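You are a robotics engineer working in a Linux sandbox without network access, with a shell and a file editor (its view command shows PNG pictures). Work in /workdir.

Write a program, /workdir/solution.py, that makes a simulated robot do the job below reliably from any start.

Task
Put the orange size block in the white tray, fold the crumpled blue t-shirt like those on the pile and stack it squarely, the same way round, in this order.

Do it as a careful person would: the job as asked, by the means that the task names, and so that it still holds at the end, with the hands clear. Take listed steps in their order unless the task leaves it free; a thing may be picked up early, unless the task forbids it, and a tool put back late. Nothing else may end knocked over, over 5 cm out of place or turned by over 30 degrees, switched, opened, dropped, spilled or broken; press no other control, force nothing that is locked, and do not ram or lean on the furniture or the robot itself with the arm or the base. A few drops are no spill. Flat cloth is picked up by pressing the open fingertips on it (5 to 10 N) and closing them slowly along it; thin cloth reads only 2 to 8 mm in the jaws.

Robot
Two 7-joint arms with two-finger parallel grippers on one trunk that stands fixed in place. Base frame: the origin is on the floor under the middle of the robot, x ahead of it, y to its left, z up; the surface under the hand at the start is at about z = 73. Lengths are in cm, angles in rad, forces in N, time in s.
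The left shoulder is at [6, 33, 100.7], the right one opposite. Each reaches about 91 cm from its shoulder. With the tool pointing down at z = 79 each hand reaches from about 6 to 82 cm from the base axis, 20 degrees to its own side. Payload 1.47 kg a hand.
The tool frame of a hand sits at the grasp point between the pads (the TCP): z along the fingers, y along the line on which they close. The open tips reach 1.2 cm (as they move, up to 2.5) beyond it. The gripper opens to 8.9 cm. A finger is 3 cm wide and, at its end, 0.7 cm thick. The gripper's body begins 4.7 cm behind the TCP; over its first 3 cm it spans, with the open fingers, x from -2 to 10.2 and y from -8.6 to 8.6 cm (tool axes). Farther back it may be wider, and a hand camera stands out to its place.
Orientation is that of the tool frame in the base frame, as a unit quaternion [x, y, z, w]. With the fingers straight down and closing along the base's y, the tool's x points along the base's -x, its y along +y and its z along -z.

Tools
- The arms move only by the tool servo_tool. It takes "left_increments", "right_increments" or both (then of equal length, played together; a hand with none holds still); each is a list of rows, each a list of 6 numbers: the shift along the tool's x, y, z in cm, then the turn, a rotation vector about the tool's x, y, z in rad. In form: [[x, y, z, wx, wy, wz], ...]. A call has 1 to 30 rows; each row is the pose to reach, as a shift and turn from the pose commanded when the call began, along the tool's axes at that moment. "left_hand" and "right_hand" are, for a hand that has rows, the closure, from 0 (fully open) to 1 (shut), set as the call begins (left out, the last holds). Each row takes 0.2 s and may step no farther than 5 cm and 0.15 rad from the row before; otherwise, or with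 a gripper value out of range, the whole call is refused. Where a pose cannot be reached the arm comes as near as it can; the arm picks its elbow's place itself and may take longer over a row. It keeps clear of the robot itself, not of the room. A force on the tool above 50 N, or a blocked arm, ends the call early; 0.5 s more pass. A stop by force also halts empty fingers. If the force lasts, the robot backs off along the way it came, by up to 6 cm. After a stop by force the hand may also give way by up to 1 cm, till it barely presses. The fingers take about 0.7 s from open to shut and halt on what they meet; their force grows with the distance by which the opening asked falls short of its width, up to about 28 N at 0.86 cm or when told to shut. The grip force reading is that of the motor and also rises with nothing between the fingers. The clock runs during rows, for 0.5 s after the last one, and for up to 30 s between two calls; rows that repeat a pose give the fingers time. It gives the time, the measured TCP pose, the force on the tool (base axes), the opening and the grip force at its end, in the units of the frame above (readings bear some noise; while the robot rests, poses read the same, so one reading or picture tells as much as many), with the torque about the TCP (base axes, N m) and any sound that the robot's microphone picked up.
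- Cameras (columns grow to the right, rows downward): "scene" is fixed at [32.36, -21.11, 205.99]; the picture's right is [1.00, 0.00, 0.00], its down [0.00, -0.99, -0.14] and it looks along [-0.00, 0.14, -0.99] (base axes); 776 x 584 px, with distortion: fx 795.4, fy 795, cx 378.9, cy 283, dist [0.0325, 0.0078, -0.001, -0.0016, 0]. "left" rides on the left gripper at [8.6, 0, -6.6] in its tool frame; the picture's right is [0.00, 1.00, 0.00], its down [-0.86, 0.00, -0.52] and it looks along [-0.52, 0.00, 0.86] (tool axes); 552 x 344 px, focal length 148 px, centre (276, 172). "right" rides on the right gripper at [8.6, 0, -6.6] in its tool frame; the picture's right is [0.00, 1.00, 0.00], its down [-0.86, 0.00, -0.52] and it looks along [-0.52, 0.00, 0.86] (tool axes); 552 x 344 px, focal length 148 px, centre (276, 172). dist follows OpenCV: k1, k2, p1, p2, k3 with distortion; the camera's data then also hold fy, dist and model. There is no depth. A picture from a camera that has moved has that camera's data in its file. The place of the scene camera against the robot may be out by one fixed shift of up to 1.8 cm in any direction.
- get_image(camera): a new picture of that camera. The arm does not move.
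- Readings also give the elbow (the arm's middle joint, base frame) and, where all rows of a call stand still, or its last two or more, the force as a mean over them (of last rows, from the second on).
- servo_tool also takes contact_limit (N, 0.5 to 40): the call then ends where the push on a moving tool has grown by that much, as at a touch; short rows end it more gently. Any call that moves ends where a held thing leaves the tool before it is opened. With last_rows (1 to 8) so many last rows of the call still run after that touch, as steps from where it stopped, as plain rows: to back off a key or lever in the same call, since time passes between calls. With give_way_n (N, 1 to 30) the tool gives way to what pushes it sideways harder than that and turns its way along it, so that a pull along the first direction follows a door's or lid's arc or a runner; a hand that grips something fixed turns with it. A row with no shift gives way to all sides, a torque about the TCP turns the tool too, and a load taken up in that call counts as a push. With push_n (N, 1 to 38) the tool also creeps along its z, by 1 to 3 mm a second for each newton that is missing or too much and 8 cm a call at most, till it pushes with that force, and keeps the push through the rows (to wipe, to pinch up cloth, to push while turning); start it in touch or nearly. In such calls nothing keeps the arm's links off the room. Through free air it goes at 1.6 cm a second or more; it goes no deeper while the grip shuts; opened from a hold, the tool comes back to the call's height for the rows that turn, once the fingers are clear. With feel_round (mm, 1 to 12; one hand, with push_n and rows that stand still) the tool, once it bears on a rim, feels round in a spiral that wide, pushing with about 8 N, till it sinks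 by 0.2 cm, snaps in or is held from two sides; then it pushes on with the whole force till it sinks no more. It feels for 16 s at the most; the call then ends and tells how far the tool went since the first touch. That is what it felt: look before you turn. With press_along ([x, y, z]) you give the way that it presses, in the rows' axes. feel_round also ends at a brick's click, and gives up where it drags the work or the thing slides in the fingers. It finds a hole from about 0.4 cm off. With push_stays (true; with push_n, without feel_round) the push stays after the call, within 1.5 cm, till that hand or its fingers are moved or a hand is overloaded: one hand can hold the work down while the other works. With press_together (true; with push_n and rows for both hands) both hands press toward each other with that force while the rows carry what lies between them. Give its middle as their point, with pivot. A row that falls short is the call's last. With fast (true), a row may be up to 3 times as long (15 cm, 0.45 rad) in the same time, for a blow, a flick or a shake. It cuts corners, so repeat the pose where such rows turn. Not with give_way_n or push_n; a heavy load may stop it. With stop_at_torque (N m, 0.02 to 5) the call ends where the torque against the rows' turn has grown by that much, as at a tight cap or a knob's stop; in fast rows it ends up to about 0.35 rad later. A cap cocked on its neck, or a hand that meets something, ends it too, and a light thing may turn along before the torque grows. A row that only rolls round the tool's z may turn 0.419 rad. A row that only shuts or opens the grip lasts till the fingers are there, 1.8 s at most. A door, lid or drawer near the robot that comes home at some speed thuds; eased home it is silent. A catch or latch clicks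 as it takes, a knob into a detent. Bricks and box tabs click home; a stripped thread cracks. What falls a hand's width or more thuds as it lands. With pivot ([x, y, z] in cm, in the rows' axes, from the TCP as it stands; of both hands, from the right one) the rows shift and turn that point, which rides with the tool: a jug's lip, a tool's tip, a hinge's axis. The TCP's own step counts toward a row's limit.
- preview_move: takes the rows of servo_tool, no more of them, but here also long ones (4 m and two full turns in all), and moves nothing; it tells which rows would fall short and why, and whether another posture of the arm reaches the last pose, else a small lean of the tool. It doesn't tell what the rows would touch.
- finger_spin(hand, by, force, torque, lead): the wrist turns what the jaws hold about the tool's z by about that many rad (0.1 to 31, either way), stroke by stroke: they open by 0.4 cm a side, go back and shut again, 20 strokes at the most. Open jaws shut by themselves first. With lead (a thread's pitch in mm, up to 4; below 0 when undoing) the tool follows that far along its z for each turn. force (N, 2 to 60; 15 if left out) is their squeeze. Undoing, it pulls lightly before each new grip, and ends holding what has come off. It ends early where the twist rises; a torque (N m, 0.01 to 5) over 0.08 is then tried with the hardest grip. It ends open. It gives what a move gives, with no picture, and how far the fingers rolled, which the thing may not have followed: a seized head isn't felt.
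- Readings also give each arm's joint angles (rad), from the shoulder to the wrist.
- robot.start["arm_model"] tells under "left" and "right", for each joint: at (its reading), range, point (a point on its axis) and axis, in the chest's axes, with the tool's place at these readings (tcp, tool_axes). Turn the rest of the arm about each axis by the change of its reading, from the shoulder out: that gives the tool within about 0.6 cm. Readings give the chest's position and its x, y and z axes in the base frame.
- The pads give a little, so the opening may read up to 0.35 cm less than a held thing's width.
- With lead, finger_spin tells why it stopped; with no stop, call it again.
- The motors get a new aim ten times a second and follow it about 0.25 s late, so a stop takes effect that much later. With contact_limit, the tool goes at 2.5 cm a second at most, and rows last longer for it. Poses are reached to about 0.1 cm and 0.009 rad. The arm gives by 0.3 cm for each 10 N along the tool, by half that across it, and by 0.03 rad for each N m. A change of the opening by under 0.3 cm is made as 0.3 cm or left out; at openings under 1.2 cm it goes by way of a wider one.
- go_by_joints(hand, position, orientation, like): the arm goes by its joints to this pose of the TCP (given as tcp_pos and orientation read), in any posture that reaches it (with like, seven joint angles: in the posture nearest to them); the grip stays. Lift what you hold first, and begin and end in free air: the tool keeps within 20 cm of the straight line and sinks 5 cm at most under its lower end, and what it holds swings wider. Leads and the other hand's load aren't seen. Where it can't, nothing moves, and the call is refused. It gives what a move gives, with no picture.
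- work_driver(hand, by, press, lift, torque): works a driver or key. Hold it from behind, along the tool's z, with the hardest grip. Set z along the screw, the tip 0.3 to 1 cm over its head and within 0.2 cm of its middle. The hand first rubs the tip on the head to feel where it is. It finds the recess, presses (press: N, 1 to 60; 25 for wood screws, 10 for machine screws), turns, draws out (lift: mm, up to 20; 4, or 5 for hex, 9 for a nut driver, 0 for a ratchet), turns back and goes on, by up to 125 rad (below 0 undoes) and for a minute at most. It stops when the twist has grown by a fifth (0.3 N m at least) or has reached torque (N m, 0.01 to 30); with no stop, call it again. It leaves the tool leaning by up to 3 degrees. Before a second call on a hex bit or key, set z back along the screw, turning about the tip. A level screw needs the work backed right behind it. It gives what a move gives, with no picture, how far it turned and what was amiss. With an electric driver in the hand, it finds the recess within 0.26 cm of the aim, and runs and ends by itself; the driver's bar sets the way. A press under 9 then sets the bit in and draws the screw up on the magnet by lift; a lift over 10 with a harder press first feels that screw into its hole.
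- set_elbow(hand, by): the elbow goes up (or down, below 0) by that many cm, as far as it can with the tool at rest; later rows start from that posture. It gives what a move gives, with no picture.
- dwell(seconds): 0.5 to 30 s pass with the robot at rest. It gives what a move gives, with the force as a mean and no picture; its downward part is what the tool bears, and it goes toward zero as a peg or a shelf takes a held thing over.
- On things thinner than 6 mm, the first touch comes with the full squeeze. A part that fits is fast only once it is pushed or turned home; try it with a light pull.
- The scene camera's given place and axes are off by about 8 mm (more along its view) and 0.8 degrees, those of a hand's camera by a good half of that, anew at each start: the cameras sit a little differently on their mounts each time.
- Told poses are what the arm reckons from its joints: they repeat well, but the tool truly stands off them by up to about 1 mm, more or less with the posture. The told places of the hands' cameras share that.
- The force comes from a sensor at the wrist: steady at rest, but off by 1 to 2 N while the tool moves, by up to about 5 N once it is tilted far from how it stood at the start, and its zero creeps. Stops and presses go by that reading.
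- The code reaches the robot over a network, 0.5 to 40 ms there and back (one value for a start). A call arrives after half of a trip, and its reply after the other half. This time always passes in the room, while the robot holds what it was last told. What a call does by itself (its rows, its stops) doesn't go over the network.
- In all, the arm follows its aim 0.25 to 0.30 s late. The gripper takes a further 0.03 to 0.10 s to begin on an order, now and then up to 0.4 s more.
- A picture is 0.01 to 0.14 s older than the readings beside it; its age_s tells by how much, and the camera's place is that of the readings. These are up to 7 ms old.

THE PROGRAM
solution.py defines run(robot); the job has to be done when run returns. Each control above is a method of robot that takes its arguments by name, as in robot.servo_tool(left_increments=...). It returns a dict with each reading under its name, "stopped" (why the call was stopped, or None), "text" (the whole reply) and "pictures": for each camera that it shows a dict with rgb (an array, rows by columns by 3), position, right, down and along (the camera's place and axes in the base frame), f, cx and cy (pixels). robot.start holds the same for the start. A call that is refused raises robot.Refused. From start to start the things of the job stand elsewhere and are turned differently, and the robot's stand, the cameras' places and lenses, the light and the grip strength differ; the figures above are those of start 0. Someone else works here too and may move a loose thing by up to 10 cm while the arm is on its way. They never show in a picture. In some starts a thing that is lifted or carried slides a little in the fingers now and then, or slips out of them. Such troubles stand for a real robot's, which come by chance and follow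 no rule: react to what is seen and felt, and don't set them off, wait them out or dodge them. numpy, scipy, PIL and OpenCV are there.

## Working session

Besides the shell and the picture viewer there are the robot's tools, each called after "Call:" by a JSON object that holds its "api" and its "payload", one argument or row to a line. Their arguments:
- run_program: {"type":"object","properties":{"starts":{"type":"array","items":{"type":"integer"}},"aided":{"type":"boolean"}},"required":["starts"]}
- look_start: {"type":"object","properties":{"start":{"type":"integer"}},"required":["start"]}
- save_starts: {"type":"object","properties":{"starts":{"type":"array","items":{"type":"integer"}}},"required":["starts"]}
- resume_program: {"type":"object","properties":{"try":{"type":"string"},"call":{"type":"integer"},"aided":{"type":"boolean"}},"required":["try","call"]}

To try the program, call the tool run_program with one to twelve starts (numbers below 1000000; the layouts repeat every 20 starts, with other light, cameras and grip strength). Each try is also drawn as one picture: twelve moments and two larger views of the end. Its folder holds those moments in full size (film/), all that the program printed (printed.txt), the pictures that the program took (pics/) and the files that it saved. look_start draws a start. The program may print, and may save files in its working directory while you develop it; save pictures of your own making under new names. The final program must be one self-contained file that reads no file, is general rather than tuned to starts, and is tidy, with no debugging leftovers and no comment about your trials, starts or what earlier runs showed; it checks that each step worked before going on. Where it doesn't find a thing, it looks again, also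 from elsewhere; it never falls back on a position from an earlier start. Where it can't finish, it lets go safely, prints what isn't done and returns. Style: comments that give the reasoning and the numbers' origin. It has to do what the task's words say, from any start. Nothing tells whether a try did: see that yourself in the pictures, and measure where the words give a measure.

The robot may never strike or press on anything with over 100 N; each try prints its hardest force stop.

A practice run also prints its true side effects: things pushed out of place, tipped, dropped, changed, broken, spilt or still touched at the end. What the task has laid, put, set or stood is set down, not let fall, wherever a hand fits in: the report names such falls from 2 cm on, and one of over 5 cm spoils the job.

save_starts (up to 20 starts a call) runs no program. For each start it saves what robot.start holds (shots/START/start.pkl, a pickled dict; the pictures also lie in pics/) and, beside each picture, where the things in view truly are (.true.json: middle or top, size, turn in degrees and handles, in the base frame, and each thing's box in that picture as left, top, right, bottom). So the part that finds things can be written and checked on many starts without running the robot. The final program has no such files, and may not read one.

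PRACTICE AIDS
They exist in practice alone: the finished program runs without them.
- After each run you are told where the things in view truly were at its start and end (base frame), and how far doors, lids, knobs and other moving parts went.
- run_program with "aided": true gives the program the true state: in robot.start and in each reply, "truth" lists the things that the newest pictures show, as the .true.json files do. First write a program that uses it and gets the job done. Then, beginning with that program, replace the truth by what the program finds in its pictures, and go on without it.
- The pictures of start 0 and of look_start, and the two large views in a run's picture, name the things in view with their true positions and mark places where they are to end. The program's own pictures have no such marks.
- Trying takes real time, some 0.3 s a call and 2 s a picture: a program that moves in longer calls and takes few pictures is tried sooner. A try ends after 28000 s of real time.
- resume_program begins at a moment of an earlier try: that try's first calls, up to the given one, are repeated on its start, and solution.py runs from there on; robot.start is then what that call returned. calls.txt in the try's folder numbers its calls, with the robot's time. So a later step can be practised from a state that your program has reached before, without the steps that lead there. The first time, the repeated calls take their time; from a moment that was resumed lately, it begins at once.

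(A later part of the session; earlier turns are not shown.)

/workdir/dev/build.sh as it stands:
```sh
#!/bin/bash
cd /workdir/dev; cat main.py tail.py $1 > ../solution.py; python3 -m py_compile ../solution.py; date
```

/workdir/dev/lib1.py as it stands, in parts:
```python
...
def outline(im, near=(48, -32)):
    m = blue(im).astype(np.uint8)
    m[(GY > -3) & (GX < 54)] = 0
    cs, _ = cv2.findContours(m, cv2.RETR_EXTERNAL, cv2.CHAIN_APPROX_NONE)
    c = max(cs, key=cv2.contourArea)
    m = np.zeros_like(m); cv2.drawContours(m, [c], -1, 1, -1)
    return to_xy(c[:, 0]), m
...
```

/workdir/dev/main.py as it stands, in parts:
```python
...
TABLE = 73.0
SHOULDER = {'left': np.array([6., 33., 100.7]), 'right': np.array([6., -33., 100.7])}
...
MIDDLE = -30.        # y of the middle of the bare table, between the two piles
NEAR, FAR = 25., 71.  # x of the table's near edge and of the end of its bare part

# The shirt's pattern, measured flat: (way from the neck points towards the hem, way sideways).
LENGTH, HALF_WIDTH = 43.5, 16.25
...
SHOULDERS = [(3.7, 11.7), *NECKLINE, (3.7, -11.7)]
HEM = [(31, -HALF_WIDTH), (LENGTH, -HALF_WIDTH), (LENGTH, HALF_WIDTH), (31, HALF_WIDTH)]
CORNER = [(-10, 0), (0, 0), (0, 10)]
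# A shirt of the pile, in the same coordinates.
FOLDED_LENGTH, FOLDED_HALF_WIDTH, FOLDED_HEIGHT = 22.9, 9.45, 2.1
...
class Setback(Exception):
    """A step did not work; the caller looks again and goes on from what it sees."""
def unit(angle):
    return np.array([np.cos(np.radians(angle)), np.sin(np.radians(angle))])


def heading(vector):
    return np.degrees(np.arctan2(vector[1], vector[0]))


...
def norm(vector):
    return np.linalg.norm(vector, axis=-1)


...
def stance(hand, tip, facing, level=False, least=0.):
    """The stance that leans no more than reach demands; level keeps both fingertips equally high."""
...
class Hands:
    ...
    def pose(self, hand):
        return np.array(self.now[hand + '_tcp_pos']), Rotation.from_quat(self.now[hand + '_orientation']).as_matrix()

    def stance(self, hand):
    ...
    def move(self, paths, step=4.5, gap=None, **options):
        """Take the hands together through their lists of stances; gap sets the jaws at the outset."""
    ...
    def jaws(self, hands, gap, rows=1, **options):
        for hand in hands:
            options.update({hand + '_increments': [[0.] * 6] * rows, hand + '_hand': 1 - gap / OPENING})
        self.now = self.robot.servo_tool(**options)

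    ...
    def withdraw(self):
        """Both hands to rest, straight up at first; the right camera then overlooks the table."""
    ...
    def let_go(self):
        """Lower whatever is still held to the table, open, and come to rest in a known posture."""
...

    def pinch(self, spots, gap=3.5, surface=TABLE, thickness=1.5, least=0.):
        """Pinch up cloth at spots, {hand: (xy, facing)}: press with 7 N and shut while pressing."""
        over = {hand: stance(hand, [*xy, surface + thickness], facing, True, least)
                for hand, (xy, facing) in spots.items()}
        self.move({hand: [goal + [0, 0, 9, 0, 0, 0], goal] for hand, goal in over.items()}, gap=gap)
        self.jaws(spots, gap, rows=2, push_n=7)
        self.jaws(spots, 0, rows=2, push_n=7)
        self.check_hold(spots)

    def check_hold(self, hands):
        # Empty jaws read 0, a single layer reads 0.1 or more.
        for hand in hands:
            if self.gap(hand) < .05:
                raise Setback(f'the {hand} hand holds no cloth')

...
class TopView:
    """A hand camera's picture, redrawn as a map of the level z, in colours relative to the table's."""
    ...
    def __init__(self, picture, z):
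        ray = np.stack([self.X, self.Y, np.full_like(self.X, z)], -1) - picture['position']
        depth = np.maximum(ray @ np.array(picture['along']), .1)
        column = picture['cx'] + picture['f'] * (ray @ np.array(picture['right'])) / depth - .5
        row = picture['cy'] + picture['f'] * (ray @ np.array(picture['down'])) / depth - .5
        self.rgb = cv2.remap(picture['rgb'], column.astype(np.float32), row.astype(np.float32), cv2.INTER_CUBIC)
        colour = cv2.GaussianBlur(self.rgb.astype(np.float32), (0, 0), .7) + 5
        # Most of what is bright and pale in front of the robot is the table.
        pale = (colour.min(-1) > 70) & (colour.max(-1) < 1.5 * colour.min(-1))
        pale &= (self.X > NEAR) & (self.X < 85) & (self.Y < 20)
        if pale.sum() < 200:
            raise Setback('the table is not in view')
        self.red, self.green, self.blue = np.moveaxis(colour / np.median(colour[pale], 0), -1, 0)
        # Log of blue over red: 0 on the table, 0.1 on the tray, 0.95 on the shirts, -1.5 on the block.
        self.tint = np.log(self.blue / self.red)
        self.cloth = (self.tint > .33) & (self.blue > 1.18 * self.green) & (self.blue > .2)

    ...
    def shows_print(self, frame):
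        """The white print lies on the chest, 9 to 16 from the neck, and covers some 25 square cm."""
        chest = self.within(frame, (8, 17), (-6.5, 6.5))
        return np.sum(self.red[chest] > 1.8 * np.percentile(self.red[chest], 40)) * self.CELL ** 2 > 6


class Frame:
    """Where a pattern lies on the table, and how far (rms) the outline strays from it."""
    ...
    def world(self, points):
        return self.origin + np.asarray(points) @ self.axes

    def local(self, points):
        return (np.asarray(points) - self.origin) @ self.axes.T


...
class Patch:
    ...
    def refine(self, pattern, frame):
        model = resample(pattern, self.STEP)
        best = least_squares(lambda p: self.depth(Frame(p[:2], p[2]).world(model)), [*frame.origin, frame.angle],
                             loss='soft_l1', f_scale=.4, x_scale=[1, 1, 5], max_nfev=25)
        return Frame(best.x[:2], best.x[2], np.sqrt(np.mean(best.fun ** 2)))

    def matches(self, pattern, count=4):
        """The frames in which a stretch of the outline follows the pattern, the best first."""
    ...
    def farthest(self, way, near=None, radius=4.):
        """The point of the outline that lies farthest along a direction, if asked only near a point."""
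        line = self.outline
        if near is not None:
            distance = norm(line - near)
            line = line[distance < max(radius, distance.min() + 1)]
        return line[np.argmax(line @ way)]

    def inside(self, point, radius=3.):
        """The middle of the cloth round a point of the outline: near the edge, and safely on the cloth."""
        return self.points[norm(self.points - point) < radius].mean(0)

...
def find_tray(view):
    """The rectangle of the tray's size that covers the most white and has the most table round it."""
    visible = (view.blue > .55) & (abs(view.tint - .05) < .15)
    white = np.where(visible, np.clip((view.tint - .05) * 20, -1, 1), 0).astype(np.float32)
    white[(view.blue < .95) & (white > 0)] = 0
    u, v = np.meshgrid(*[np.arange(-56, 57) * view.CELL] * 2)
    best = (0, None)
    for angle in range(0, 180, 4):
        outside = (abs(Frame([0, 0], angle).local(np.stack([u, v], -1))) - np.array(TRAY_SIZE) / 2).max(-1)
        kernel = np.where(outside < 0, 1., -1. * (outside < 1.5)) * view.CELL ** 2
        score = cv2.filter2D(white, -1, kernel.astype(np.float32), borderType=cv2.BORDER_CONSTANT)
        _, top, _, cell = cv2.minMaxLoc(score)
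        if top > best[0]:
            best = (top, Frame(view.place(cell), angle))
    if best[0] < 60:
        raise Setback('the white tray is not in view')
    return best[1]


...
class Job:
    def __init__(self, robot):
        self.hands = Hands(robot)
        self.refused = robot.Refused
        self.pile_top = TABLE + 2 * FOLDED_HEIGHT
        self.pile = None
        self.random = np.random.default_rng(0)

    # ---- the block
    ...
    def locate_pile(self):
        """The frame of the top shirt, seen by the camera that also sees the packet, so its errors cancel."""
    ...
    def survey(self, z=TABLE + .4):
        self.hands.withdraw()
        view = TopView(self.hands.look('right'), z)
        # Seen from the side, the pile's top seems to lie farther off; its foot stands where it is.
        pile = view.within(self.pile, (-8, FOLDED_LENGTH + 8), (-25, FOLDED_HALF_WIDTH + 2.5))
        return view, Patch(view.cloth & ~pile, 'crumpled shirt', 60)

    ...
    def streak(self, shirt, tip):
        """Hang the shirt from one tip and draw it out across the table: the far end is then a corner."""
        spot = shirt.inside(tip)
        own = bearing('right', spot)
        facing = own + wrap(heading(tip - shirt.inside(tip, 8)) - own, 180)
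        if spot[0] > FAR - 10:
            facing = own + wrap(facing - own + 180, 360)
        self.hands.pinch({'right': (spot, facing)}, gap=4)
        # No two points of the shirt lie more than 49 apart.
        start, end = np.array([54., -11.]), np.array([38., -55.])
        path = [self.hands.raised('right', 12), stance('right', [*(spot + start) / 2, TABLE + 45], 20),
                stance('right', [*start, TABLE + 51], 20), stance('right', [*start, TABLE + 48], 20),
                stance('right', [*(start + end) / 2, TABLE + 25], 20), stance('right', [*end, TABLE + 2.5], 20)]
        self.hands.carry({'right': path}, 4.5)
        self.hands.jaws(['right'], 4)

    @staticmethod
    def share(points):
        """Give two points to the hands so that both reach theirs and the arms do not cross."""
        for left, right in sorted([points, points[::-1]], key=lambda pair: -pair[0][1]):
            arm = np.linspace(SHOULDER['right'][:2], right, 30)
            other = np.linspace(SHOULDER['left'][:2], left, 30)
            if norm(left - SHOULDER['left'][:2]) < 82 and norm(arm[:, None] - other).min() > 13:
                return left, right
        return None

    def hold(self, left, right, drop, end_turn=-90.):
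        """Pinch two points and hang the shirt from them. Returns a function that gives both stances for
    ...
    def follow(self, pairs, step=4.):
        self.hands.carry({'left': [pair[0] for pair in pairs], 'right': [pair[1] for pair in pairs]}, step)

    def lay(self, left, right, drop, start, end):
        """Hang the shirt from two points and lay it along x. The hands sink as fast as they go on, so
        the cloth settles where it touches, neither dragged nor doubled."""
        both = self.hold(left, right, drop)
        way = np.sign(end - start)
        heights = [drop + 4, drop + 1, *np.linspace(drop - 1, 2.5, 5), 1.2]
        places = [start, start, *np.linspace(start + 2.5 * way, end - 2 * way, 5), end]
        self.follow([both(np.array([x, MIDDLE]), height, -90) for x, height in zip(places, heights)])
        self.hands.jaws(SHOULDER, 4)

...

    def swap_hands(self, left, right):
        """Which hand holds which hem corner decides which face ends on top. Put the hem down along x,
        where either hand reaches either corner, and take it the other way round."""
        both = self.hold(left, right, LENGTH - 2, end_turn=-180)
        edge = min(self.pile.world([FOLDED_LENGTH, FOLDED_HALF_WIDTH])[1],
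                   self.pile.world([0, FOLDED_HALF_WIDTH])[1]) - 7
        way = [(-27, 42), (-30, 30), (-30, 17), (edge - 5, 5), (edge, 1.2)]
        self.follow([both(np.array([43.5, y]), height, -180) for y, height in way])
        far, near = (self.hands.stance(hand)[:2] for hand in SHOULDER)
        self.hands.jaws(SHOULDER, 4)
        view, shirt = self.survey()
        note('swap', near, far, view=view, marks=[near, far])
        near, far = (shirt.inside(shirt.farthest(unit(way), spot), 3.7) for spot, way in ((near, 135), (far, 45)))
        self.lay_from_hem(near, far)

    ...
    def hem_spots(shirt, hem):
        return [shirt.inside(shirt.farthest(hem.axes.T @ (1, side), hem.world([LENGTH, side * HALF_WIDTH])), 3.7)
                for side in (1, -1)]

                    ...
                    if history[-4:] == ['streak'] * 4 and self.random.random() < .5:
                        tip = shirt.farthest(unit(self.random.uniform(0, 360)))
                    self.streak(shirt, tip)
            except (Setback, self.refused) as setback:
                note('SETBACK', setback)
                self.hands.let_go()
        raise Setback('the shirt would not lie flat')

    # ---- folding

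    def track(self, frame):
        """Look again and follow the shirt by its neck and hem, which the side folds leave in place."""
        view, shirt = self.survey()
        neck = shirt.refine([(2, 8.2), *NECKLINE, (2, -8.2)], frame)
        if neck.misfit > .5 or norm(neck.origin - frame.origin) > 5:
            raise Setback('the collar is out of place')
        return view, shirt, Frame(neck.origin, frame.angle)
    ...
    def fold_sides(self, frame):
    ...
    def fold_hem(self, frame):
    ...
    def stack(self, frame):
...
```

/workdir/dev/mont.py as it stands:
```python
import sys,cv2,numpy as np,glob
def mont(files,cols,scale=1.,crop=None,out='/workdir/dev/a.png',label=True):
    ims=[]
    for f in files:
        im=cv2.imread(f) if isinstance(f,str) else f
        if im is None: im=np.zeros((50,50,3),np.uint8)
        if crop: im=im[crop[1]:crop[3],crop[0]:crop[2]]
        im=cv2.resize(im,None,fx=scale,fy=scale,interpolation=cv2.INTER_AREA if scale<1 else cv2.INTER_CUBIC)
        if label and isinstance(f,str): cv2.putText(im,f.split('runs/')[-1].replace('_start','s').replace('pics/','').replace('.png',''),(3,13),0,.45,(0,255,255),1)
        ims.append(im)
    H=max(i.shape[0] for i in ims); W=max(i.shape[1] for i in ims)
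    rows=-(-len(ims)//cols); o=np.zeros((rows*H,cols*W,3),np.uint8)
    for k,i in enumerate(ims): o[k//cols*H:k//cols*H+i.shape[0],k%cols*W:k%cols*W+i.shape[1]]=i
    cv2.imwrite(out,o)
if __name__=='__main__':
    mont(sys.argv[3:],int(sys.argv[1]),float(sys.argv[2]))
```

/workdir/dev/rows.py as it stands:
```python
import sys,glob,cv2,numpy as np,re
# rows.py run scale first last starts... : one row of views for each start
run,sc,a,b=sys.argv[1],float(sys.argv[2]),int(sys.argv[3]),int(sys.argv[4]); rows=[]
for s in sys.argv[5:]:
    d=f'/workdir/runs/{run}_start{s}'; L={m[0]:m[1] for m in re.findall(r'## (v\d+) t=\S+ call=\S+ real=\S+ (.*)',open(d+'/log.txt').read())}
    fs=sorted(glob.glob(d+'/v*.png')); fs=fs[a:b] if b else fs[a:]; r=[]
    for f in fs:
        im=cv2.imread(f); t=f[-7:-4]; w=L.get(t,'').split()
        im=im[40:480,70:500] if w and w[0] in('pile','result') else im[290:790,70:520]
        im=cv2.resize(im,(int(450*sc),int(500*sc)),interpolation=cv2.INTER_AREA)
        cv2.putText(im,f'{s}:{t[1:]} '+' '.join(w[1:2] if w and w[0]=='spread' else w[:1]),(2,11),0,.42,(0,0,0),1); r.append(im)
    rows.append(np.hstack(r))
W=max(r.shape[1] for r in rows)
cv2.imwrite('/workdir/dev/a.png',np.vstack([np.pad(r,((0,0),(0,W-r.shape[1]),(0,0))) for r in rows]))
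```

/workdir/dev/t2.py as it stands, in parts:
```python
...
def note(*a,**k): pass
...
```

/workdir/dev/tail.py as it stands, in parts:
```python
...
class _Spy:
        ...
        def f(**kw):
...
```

```bash
cd /workdir; cut -c1-200 runs/015_start12/log.txt | head -30; ls runs/015_start12/pics | head -30; cat dev/t2.py
```

```text
  2 3.5 servo n=12 L [35.1, 8.94, 88.7] F=[0.0, 0.0, 0.1] g=6.47 j=[0.6, -0.2, 0.1, 2.5, 0.0, 0.8, -0.9] 
  4 5.1 servo n=5 L [35.79, 8.5, 80.31] F=[0.1, -0.1, 0.3] g=6.47 j=[0.6, 0.0, 0.1, 2.5, -0.0, 0.6, -0.9] 
  5 6.2 servo n=1 L [35.77, 8.51, 80.32] F=[0.1, 0.0, 0.6] g=3.48 j=[0.6, 0.0, 0.1, 2.5, -0.0, 0.6, -0.9] 
  6 6.9 servo n=1 L [35.72, 8.57, 81.52] F=[0.1, -0.2, -0.2] g=3.48 j=[0.6, -0.0, 0.1, 2.5, 0.0, 0.6, -0.9] 
  7 9.0 servo n=8 L [60.3, 10.03, 81.46] F=[0.2, 0.0, -0.2] g=3.48 j=[0.4, 0.6, -0.0, 1.7, 0.0, 0.9, -1.2] 
##  t=9 call=8 real=19 tray [60.2, 10.0] [42.0, 33.5] 12.00
  9 11.8 servo n=10 L [42.02, 33.55, 81.39] F=[-0.1, -0.1, -0.1] g=3.48 j=[0.0, -0.1, -0.0, 2.6, 0.0, 0.6, -3.0] 
##  t=12 call=10 real=26 tray [42.0, 33.5] [61.2, 9.0] 92.00
  11 14.7 servo n=11 L [61.28, 9.05, 81.47] F=[-0.3, 0.0, -0.6] g=3.48 j=[0.4, 0.6, -0.0, 1.6, 0.0, 0.9, -1.1] 
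##  t=15 call=12 real=32 tray [61.2, 9.0] [43.0, 32.8] 12.00
  13 17.7 servo n=11 L [42.91, 32.7, 81.47] F=[0.4, 0.1, -0.2] g=3.48 j=[0.0, -0.1, 0.0, 2.6, 0.0, 0.6, -2.9] 
##  t=18 call=14 real=39 tray [43.0, 32.8] [61.2, 9.0] 92.00
##  t=18 call=14 real=39 SETBACK the tray does not stand still
  15 22.1 servo n=18 contact_limit L [43.01, 32.75, 74.5] F=[0.1, 0.1, -0.3] g=3.48 j=[-0.0, 0.2, 0.0, 2.6, 0.0, 0.4, -2.9] 
  16 23.2 servo n=1 L [42.99, 32.75, 74.49] F=[0.2, -0.1, 0.0] g=6.47 j=[-0.0, 0.2, 0.0, 2.6, 0.0, 0.4, -2.9] 
  17 24.1 servo n=2 L [42.93, 32.74, 80.44] F=[0.3, -0.1, 0.2] g=6.47 j=[-0.0, -0.0, 0.0, 2.6, 0.0, 0.6, -2.9] 
  18 26.4 servo n=9 L [35.48, 12.23, 107.55] F=[0.1, -0.3, 0.5] g=6.47 j=[0.2, -0.4, 0.3, 2.1, 0.1, 1.4, -2.1] 
##  t=26 call=19 real=56 SETBACK the orange block is not in view
  20 28.2 servo n=4 L [35.48, 3.63, 107.43] F=[0.2, 0.3, 0.0] g=6.47 j=[0.2, -0.2, 0.5, 2.0, 0.1, 1.4, -1.9] 
##  t=28 call=21 real=60 SETBACK the orange block is not in view
  22 29.7 servo n=4 L [42.96, 8.04, 107.5] F=[-0.2, -0.1, 0.2] g=6.47 j=[0.2, -0.1, 0.4, 1.9, 0.1, 1.4, -2.1] 
##  t=30 call=23 real=66 SETBACK the orange block is not in view
  24 31.3 servo n=4 L [35.54, 12.38, 107.43] F=[-0.3, 0.0, -0.1] g=6.47 j=[0.2, -0.4, 0.3, 2.1, 0.1, 1.4, -2.1] 
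##  t=31 call=25 real=70 SETBACK the orange block is not in view
  26 33.1 servo n=4 L [35.49, 3.58, 107.61] F=[0.0, -0.1, 0.1] g=6.47 j=[0.3, -0.2, 0.5, 2.0, 0.1, 1.4, -1.9] 
##  t=33 call=27 real=74 SETBACK the orange block is not in view
  28 34.7 servo n=4 L [42.96, 8.0, 107.53] F=[0.5, -0.5, 0.4] g=6.47 j=[0.2, -0.1, 0.4, 1.8, 0.0, 1.4, -2.1] 
END t=35 real=79
000_left.json
000_left.png
000_right.json
000_right.png
000_scene.json
000_scene.png
001_left.json
001_left.png
003_left.json
003_left.png
009_left.json
009_left.png
012_left.json
012_left.png
014_left.json
014_left.png
017_left.json
017_left.png
023_left.json
023_left.png
025_left.json
025_left.png
028_left.json
028_left.png
030_left.json
030_left.png
032_left.json
032_left.png
034_left.json
034_left.png
import pickle,sys,json,glob,time
exec(open('/workdir/dev/main.py').read())
def note(*a,**k): pass
class R: 
    Refused=Exception
for s in range(20):
    R.start=S=pickle.load(open(f'/workdir/shots/{s}/start.pkl','rb')); j=Job(R); t=time.time()
    T={x['name']:x for x in json.load(open(glob.glob(f'/workdir/shots/{s}/pics/*left.true.json')[0]))['things'][::-1]}
    p=S['pictures']['left']; b,z=j.locate_block(p); tr=find_tray(TopView(p,75.2))
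    v=TopView(p,77.2); f=Patch(v.cloth&(v.Y>-12),'p',100).matches(FOLDED)[0]; P=T['folded blue t-shirt']
    print(s,'block',(b.origin-T['orange size block']['centre'][:2]).round(1),round(wrap(b.angle-T['orange size block']['yaw'],180)),z,'tray',(tr.origin-T['white tray']['centre'][:2]).round(1),tr.angle,'pile',(f.world([11.45,0])-P['centre'][:2]).round(1),round(wrap(f.angle+90-P['yaw']),1),round(f.misfit,2),v.shows_print(f),j.block_in_tray(p),j.hands.stance('left').round(1),round(time.time()-t,2))
    im=cv2.resize(v.rgb[...,::-1],None,fx=3,fy=3,interpolation=cv2.INTER_CUBIC); cv2.polylines(im,[np.round(v.cell(f.world(FOLDED))*3+1).astype(np.int32)],False,(0,255,255),1)
    ims=globals().get('ims',[]); ims.append(im[::-1][140:540,160:560].copy())
from mont import mont
mont(ims[:8],4,.95)
```

```bash
cd /workdir; cat runs/015_start12/pics/009_left.json; cat > dev/t5.py <<'E'
import json,glob,sys
exec(open('/workdir/dev/main.py').read())
def load(f):
    j=json.load(open(f[:-4]+'.json')); j['rgb']=cv2.imread(f)[...,::-1].copy(); return j
if __name__=='__main__':
    ims=[]
    for s in (12,0,1,3):
        p=load(f'/workdir/runs/015_start{s}/pics/009_left.png'); v=TopView(p,75.2)
        t=np.clip((v.tint-.05)*20*127+127,0,255).astype(np.uint8)
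        ims.append(np.hstack([cv2.resize(p['rgb'][...,::-1],(480,300)),v.rgb[::-1,:,::-1][:300],cv2.cvtColor(t[::-1][:300],cv2.COLOR_GRAY2BGR)]))
    cv2.imwrite('/workdir/dev/a.png',np.vstack(ims))
E
python3 dev/t5.py
```

```text
{"position": [60.1, 1.32, 88.11], "right": [-0.9996, 0.0306, 0.0045], "down": [0.0285, 0.854, 0.5195], "along": [0.0121, 0.5194, -0.8544], "f": 148.0, "cx": 276.0, "cy": 172.0, "age_s": 0.023}
```

View /workdir/dev/a.png

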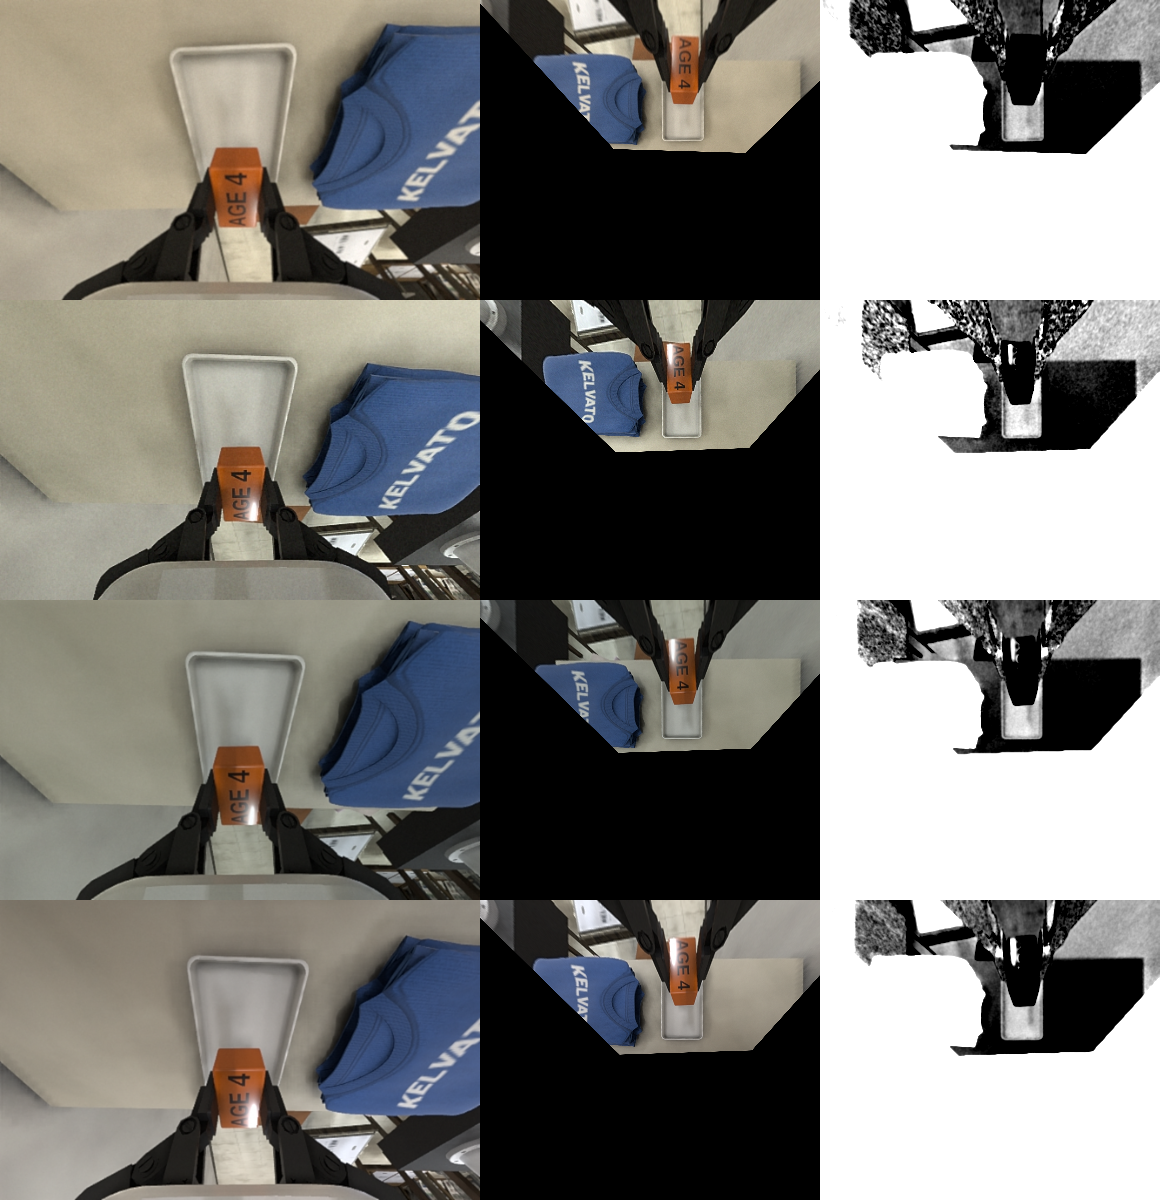

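```bash
cd /workdir; cp dev/main.py dev/main_v1.py; cat > /tmp/p.py <<'E'
import re
s=open('/workdir/dev/main.py').read()
def rep(a,b):
    global s
    assert s.count(a)==1,(s.count(a),a); s=s.replace(a,b)
def between(a,b,new):
    global s
    i=s.index(a); j=s.index(b,i); s=s[:i]+new+s[j:]
rep("NEAR, FAR = 25., 71.  # x of the table's near edge and of the end of its bare part\n",
    "NEAR, FAR = 25., 71.  # x of the table's near edge and of the end of its bare part\nLEFT = 21.           # y of the table's left edge\n")
rep("CORNER = [(-10, 0), (0, 0), (0, 10)]\n","")
rep("(self.Y < 20)","(self.Y < LEFT)")
rep("visible = (view.blue > .55) & (abs(view.tint - .05) < .15)","visible = (view.blue > .55) & (abs(view.tint - .05) < .15) & (view.X > NEAR) & (view.Y < LEFT)")
between("    def pinch(self, spots","    def check_hold",'''    def pinch(self, spots, gap=3.5, surface=TABLE, thickness=.7, least=0.):
        """Pinch up cloth at spots, {hand: (xy, facing)}: press with 7 N and shut while pressing."""
        over = {hand: stance(hand, [*xy, surface + thickness], facing, True, least)
                for hand, (xy, facing) in spots.items()}
        self.move({hand: [goal + [0, 0, 9, 0, 0, 0], goal] for hand, goal in over.items()}, gap=gap)
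        # The tool goes no deeper while the jaws shut, so the push has to be there beforehand.
        for _ in range(4):
            self.jaws(spots, gap, rows=3, push_n=7)
            if all(-self.pose(hand)[1][:, 2] @ self.now[hand + '_force'] > 5 for hand in spots):
                break
        self.jaws(spots, 0, rows=2, push_n=7)
        self.check_hold(spots)

''')
rep("start, end = np.array([54., -11.]), np.array([38., -55.])","start, end = np.array([57., -11.]), np.array([37., -53.])")
rep("self.hands.pinch({'right': (spot, facing)}, gap=4)","self.hands.pinch({'right': (spot, facing)}, gap=4, thickness=1.2)")
between("    def lay(self","    def swap_hands",'''    def lay(self, left, right, drop, end):
        """Hang the shirt from two points and lay it away from the robot. The hands sink as fast as they
        go on, so the cloth settles where it touches, neither dragged nor doubled."""
        both = self.hold(left, right, drop)
        start = end - drop - 1.5
        heights = [drop + 4, drop + 1, *np.linspace(drop - 1, 2.5, 5), 1.2]
        places = [start, start, *np.linspace(start + 2.5, end - 2, 5), end]
        self.follow([both(np.array([x, MIDDLE]), height, -90) for x, height in zip(places, heights)])
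        self.laid = [self.hands.stance(hand)[:2] for hand in SHOULDER]
        self.hands.jaws(SHOULDER, 4)

    def stretch(self, left, right):
        # Between points as far apart as the sleeves' ends the shirt hangs only 32 deep.
        self.lay(left, right, np.interp(norm(left - right), (32, 43), (LENGTH - 2, 32)), 63)

    def lay_from_hem(self, left, right):
        self.lay(left, right, LENGTH - 2, FAR - 3)

''')
between("    @staticmethod\n    def edge_spots","    # ---- folding",'''    def side_spots(self, shirt):
        """Two corners that lie opposite have been laid down, so a third one sticks out at the side. With
        the farther of the two it makes a side of the shirt, mostly the one from sleeve to sleeve."""
        line = Frame(self.laid[0], heading(self.laid[1] - self.laid[0]))
        aside = abs(line.local(shirt.outline)[:, 1])
        tips = [shirt.farthest(way * line.axes[0], spot) for way, spot in zip((-1, 1), self.laid)]
        pairs = [(point, tip) for point in shirt.outline[aside > .8 * aside.max()] for tip in tips]
        return [shirt.inside(point) for point in max(pairs, key=lambda pair: norm(pair[0] - pair[1]))]

    @staticmethod
    def flat_frame(shirt, hem):
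        """The shirt's frame if its neck shows where it belongs to the hem."""
        neck = shirt.refine(SHOULDERS, hem)
        note('flat?', neck.misfit, hem.misfit, neck.origin, hem.origin, neck.angle, hem.angle)
        if neck.misfit < .45 and hem.misfit < .45 and norm(neck.origin - hem.origin) < 2.5:
            return Frame(neck.origin, heading(hem.world([LENGTH, 0]) - neck.origin))
        return None

    def spread(self):
        """Handle the shirt until it lies flat, face down, collar near. Returns its frame."""
        done = []
        for _ in range(14):
            view, shirt = self.survey()
            hem = shirt.matches(HEM)[0]
            flat = self.flat_frame(shirt, hem)
            face_up = view.shows_print(hem)
            ends = [shirt.outline[np.argmax(norm(shirt.outline - shirt.middle))]]
            ends.append(shirt.outline[np.argmax(norm(shirt.outline - ends[0]))])
            choice, spots = 'streak', None
            if hem.misfit < .65 and done[-3:] != ['hem'] * 3:
                choice, spots = 'hem', self.share(self.hem_spots(shirt, hem))
            elif done[-1:] == ['streak'] and norm(ends[0] - ends[1]) > 42:
                choice, spots = 'stretch', self.share([shirt.inside(end) for end in ends])
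            elif done[-1:] == ['stretch'] or done[-2:] == ['stretch', 'side']:
                choice, spots = 'side', self.share(self.side_spots(shirt))
            if not spots:
                choice = 'streak'
            # After a streak its free end, on the left, is the better one to go on with.
            tip = max(ends, key=lambda end: end[1]) if done[-1:] == ['streak'] else ends[0]
            if done[-4:] == ['streak'] * 4 and self.random.random() < .5:
                tip = shirt.farthest(unit(self.random.uniform(0, 360)))
            note('spread', choice, 'flat' if flat else '', f'hem {hem.misfit:.2f} ends {norm(ends[0] - ends[1]):.1f} area {shirt.area:.0f} print {face_up}', view=view, lines=[hem.world(SHOULDERS), hem.world(HEM)], marks=spots or [tip])
            if flat and not face_up and abs(flat.angle) < 12 and norm(flat.origin - (NEAR, MIDDLE)) < 6:
                return flat
            try:
                if choice == 'hem':
                    # Lifted by a far hem the shirt keeps its face; lifted by a near one it turns over.
                    wrong = flat and face_up == (abs(flat.angle) < 90)
                    (self.swap_hands if wrong else self.lay_from_hem)(*spots)
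                elif spots:
                    self.stretch(*spots)
                else:
                    self.streak(shirt, tip)
                done.append(choice)
            except (Setback, self.refused) as setback:
                note('SETBACK', setback)
                self.hands.let_go()
                done.append('setback')
        raise Setback('the shirt would not lie flat')

''')
rep("        self.pile = None\n","        self.pile = None\n        self.laid = None\n")
open('/workdir/dev/main.py','w').write(s)
E
python3 /tmp/p.py; cat > dev/e6.py <<'E'
def _entry(robot):
    job = Job(robot); job.hands.withdraw(); job.pile = job.locate_pile()[2]
    job.stack(job.fold_hem(job.fold_sides(job.spread())))
    job.hands.withdraw()
E
python3 dev/mock.py 2>&1 | cut -c1-200 | tail -50; bash dev/build.sh e6.py
```

```text
##  t=8 call=8 real=1 tray [60.5, 9.8] [60.5, 9.8] 92.00
## v00 t=22 call=18 real=1 pile [50.2, 6.9] 178.00 0.64
##  t=24 call=20 real=1 flat? 1.27 3.68 [49.0, -39.5] [36.5, -68.0] 89.04 73.44
## v01 t=24 call=20 real=1 spread streak  hem 3.68 ends 24.2 area 304 print False
##  t=43 call=31 real=1 flat? 0.58 1.22 [60.1, -17.2] [89.7, -28.5] -169.56 176.17
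## v02 t=43 call=31 real=2 spread stretch  hem 1.22 ends 43.4 area 435 print True
##  t=63 call=42 real=2 flat? 18.88 1.31 [-15.3, -51.5] [75.2, -36.0] -91.06 -178.95
## v03 t=63 call=42 real=2 spread side  hem 1.31 ends 45.4 area 530 print False
##  t=84 call=53 real=3 flat? 1.22 0.98 [51.3, -40.3] [75.8, -35.2] 138.91 179.84
## v04 t=84 call=53 real=3 spread side  hem 0.98 ends 42.8 area 586 print False
##  t=107 call=64 real=4 flat? 0.76 1.65 [58.3, -30.7] [73.2, -38.5] 164.64 173.50
## v05 t=107 call=64 real=4 spread streak  hem 1.65 ends 44.2 area 837 print False
##  t=128 call=75 real=5 flat? 1.56 1.27 [34.4, -41.2] [40.6, -60.3] -2.22 78.40
## v06 t=128 call=75 real=5 spread stretch  hem 1.27 ends 43.0 area 875 print True
##  t=149 call=86 real=5 flat? 0.93 0.52 [64.3, -26.4] [74.1, -27.2] -176.63 -175.76
## v07 t=149 call=86 real=5 spread hem  hem 0.52 ends 49.9 area 1109 print True
##  t=171 call=97 real=6 flat? 0.20 0.43 [68.6, -30.7] [68.5, -30.7] -178.74 179.96
## v08 t=171 call=97 real=6 spread hem flat hem 0.43 ends 50.9 area 1397 print False
## v09 t=194 call=108 real=7 swap [29.2, -9.5] [57.8, -9.5]
##  t=216 call=119 real=8 flat? 0.19 0.23 [24.3, -30.7] [24.6, -30.2] 1.21 -1.78
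## v10 t=216 call=119 real=8 spread hem flat hem 0.23 ends 50.3 area 1404 print False
## v11 t=216 call=120 real=8 hem corner 1 [24.3, -30.7] [43.8, 16.1]
## v12 t=232 call=130 real=8 sleeve 1 [24.3, -30.7] 16.40
## v13 t=246 call=140 real=9 hem corner -1 [24.3, -30.8] [44.8, -8.8]
## v14 t=262 call=150 real=9 sleeve -1 [24.3, -30.8] 7.32
## v15 t=275 call=160 real=9 strip [24.3, -30.1] [[7.80, 8.20, 8.50, 8.60, 9.20, 9.50, 9.70, 10.20], [8.40, 8.80, 9.20, 9.60, 9.80, 9.50, 9.40, 9.00]]
## v16 t=295 call=171 real=10 pile [50.2, 6.9] 178.00 0.64
## v17 t=297 call=173 real=10 packet 23.42 [8.88, 9.88]
## v18 t=322 call=185 real=11 pile [49.8, 7.0] 178.21 1.12
END t=325 real=11
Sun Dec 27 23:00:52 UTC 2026
```

Call:
{"api": "resume_program", "payload": {
  "try": "015_start9",
  "call": 69,
  "aided": true
}}

```text
start 9: the program ran to its end; ended at 503 s after 134 calls; force stops 0; side effects: team tee is still touched; picture: runs/016_start9/film.png
truly, at the start (base frame, cm): orange size block middle [35.9, 9.2, 78.6], turned -85.0 degrees; team tee tray top [60.3, 10.2, 73.4], turned -90.0 degrees; blue t-shirt middle [47.7, -33.7, 76.2], its own corners (two of the hem, then the upper outer ends) [[56.2, -32.3, 73.2], [48.5, -34.2, 73.1], [42.9, -23.9, 73.1], [53.4, -41.1, 73.1]], the middle of its top edge [38.7, -31.0, 73.2], 20% lying open; folded blue t-shirt middle [40.6, 9.8, 76.1], turned -88.0 degrees; folded blue t-shirt middle [40.5, 9.0, 74.0], turned -90.0 degrees; white tray middle [60.3, 10.2, 74.1], turned -90.0 degrees
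truly, at the end (base frame, cm): orange size block middle [58.9, 11.1, 74.8], turned -92.0 degrees; team tee tray top [59.9, 10.2, 73.4], turned -90.0 degrees; blue t-shirt middle [50.6, -31.0, 73.5], its own corners (two of the hem, then the upper outer ends) [[69.7, -14.0, 73.7], [69.8, -42.0, 75.9], [38.2, -47.5, 74.8], [41.6, -14.6, 73.1]], the middle of its top edge [31.5, -32.7, 73.2], 84% lying open; green shorts middle [81.5, -21.2, 76.2], its own corners (two of the hem, then the upper outer ends) [[77.1, -20.0, 73.1], [77.7, -32.0, 73.1], [88.9, -32.8, 73.5], [90.9, -18.1, 73.2]], the middle of its top edge [84.0, -28.7, 73.1], 18% lying open; white tray middle [59.9, 10.2, 74.1], turned -90.0 degrees; basket middle [64.3, -77.8, 74.7], turned -90.0 degrees; folded blue t-shirt middle [40.6, 9.8, 76.1], turned -88.0 degrees; folded blue t-shirt middle [40.5, 9.0, 74.0], turned -90.0 degrees; folded green shorts middle [42.5, -77.4, 75.4], turned -89.0 degrees; folded green shorts middle [40.7, -78.9, 73.8], turned -91.0 degrees
```

```bash
cd /workdir; grep "^##\|END\|Trace\|Error" runs/016_start9/log.txt | cut -c1-220; cat runs/016_start9/printed.txt; python3 dev/rows.py 016 .6 0 0 9; ls runs/016_start9
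```

```text
## v00 t=169 call=2 real=744 pile [52.8, 10.1] -178.10 0.53
##  t=172 call=4 real=749 flat? 0.35 0.15 [23.6, -28.3] [24.3, -28.1] 0.13 -2.08
## v01 t=172 call=4 real=749 spread hem flat hem 0.15 ends 50.2 area 1419 print True
## v02 t=197 call=13 real=888 swap [29.2, -7.1] [57.9, -7.3]
##  t=220 call=22 real=1022 flat? 0.52 0.47 [29.2, -32.4] [27.5, -28.0] 0.13 -3.56
## v03 t=220 call=22 real=1022 spread hem  hem 0.47 ends 50.1 area 1351 print False
##  t=244 call=31 real=1167 flat? 0.27 0.44 [29.7, -32.3] [28.0, -29.2] 2.28 -0.69
## v04 t=244 call=31 real=1167 spread hem  hem 0.44 ends 49.2 area 1353 print False
##  t=268 call=40 real=1426 flat? 0.25 0.53 [30.4, -32.3] [28.3, -29.2] 1.79 -1.91
## v05 t=268 call=40 real=1426 spread streak  hem 0.53 ends 48.8 area 1353 print False
##  t=292 call=50 real=1579 flat? 1.12 1.15 [47.8, -21.4] [85.7, -40.5] 161.44 160.13
## v06 t=292 call=50 real=1579 spread stretch  hem 1.15 ends 50.7 area 457 print False
##  t=298 call=51 real=1593 SETBACK the left arm fell short
##  t=305 call=56 real=1611 flat? 1.09 1.17 [47.7, -21.5] [85.7, -40.4] 161.14 160.15
## v07 t=305 call=56 real=1611 spread streak  hem 1.17 ends 50.3 area 456 print False
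##  t=325 call=65 real=1713 flat? 0.46 1.28 [48.9, -18.5] [22.3, -5.7] -37.08 -30.93
## v08 t=325 call=65 real=1713 spread stretch  hem 1.28 ends 51.8 area 479 print False
##  t=330 call=66 real=1721 SETBACK the left arm fell short
##  t=337 call=71 real=1731 flat? 0.45 1.28 [49.0, -18.4] [22.3, -5.6] -37.15 -31.00
## v09 t=337 call=71 real=1731 spread streak  hem 1.28 ends 51.7 area 479 print False
##  t=357 call=80 real=1835 flat? 0.43 1.28 [49.0, -19.2] [23.1, -6.2] -36.48 -31.70
## v10 t=357 call=80 real=1835 spread stretch  hem 1.28 ends 51.7 area 492 print False
##  t=363 call=81 real=1841 SETBACK the left arm fell short
##  t=372 call=86 real=1850 flat? 0.42 1.27 [49.0, -19.2] [23.1, -6.1] -36.49 -31.65
## v11 t=372 call=86 real=1850 spread streak  hem 1.27 ends 51.9 area 492 print False
##  t=392 call=95 real=1938 flat? 0.65 1.25 [49.7, -18.0] [23.1, -6.1] -37.17 -31.55
## v12 t=392 call=95 real=1938 spread stretch  hem 1.25 ends 51.3 area 491 print False
##  t=412 call=103 real=2037 flat? 1.04 1.56 [64.7, -14.7] [66.3, -6.5] 178.52 -113.56
## v13 t=412 call=103 real=2037 spread side  hem 1.56 ends 52.2 area 904 print True
##  t=435 call=111 real=2173 flat? 1.04 0.29 [64.5, -34.6] [76.2, -32.9] -175.53 175.92
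## v14 t=435 call=111 real=2173 spread hem  hem 0.29 ends 50.8 area 1030 print True
##  t=460 call=119 real=2326 flat? 0.22 0.28 [29.1, -27.5] [27.0, -27.6] 0.43 -3.13
## v15 t=460 call=119 real=2326 spread hem flat hem 0.28 ends 48.6 area 1271 print True
## v16 t=486 call=128 real=2491 swap [29.5, -7.3] [57.8, -7.2]
Traceback (most recent call last):
END t=503 real=2608
calls.txt
film
film.png
log.txt
pics
printed.txt
raw_v00.png
raw_v01.png
raw_v02.png
raw_v03.png
raw_v04.png
raw_v05.png
raw_v06.png
raw_v07.png
raw_v08.png
raw_v09.png
raw_v10.png
raw_v11.png
raw_v12.png
raw_v13.png
raw_v14.png
raw_v15.png
raw_v16.png
solution.py
v00.png
v01.png
v02.png
v03.png
v04.png
v05.png
v06.png
v07.png
v08.png
v09.png
v10.png
v11.png
v12.png
v13.png
v14.png
v15.png
v16.png
```

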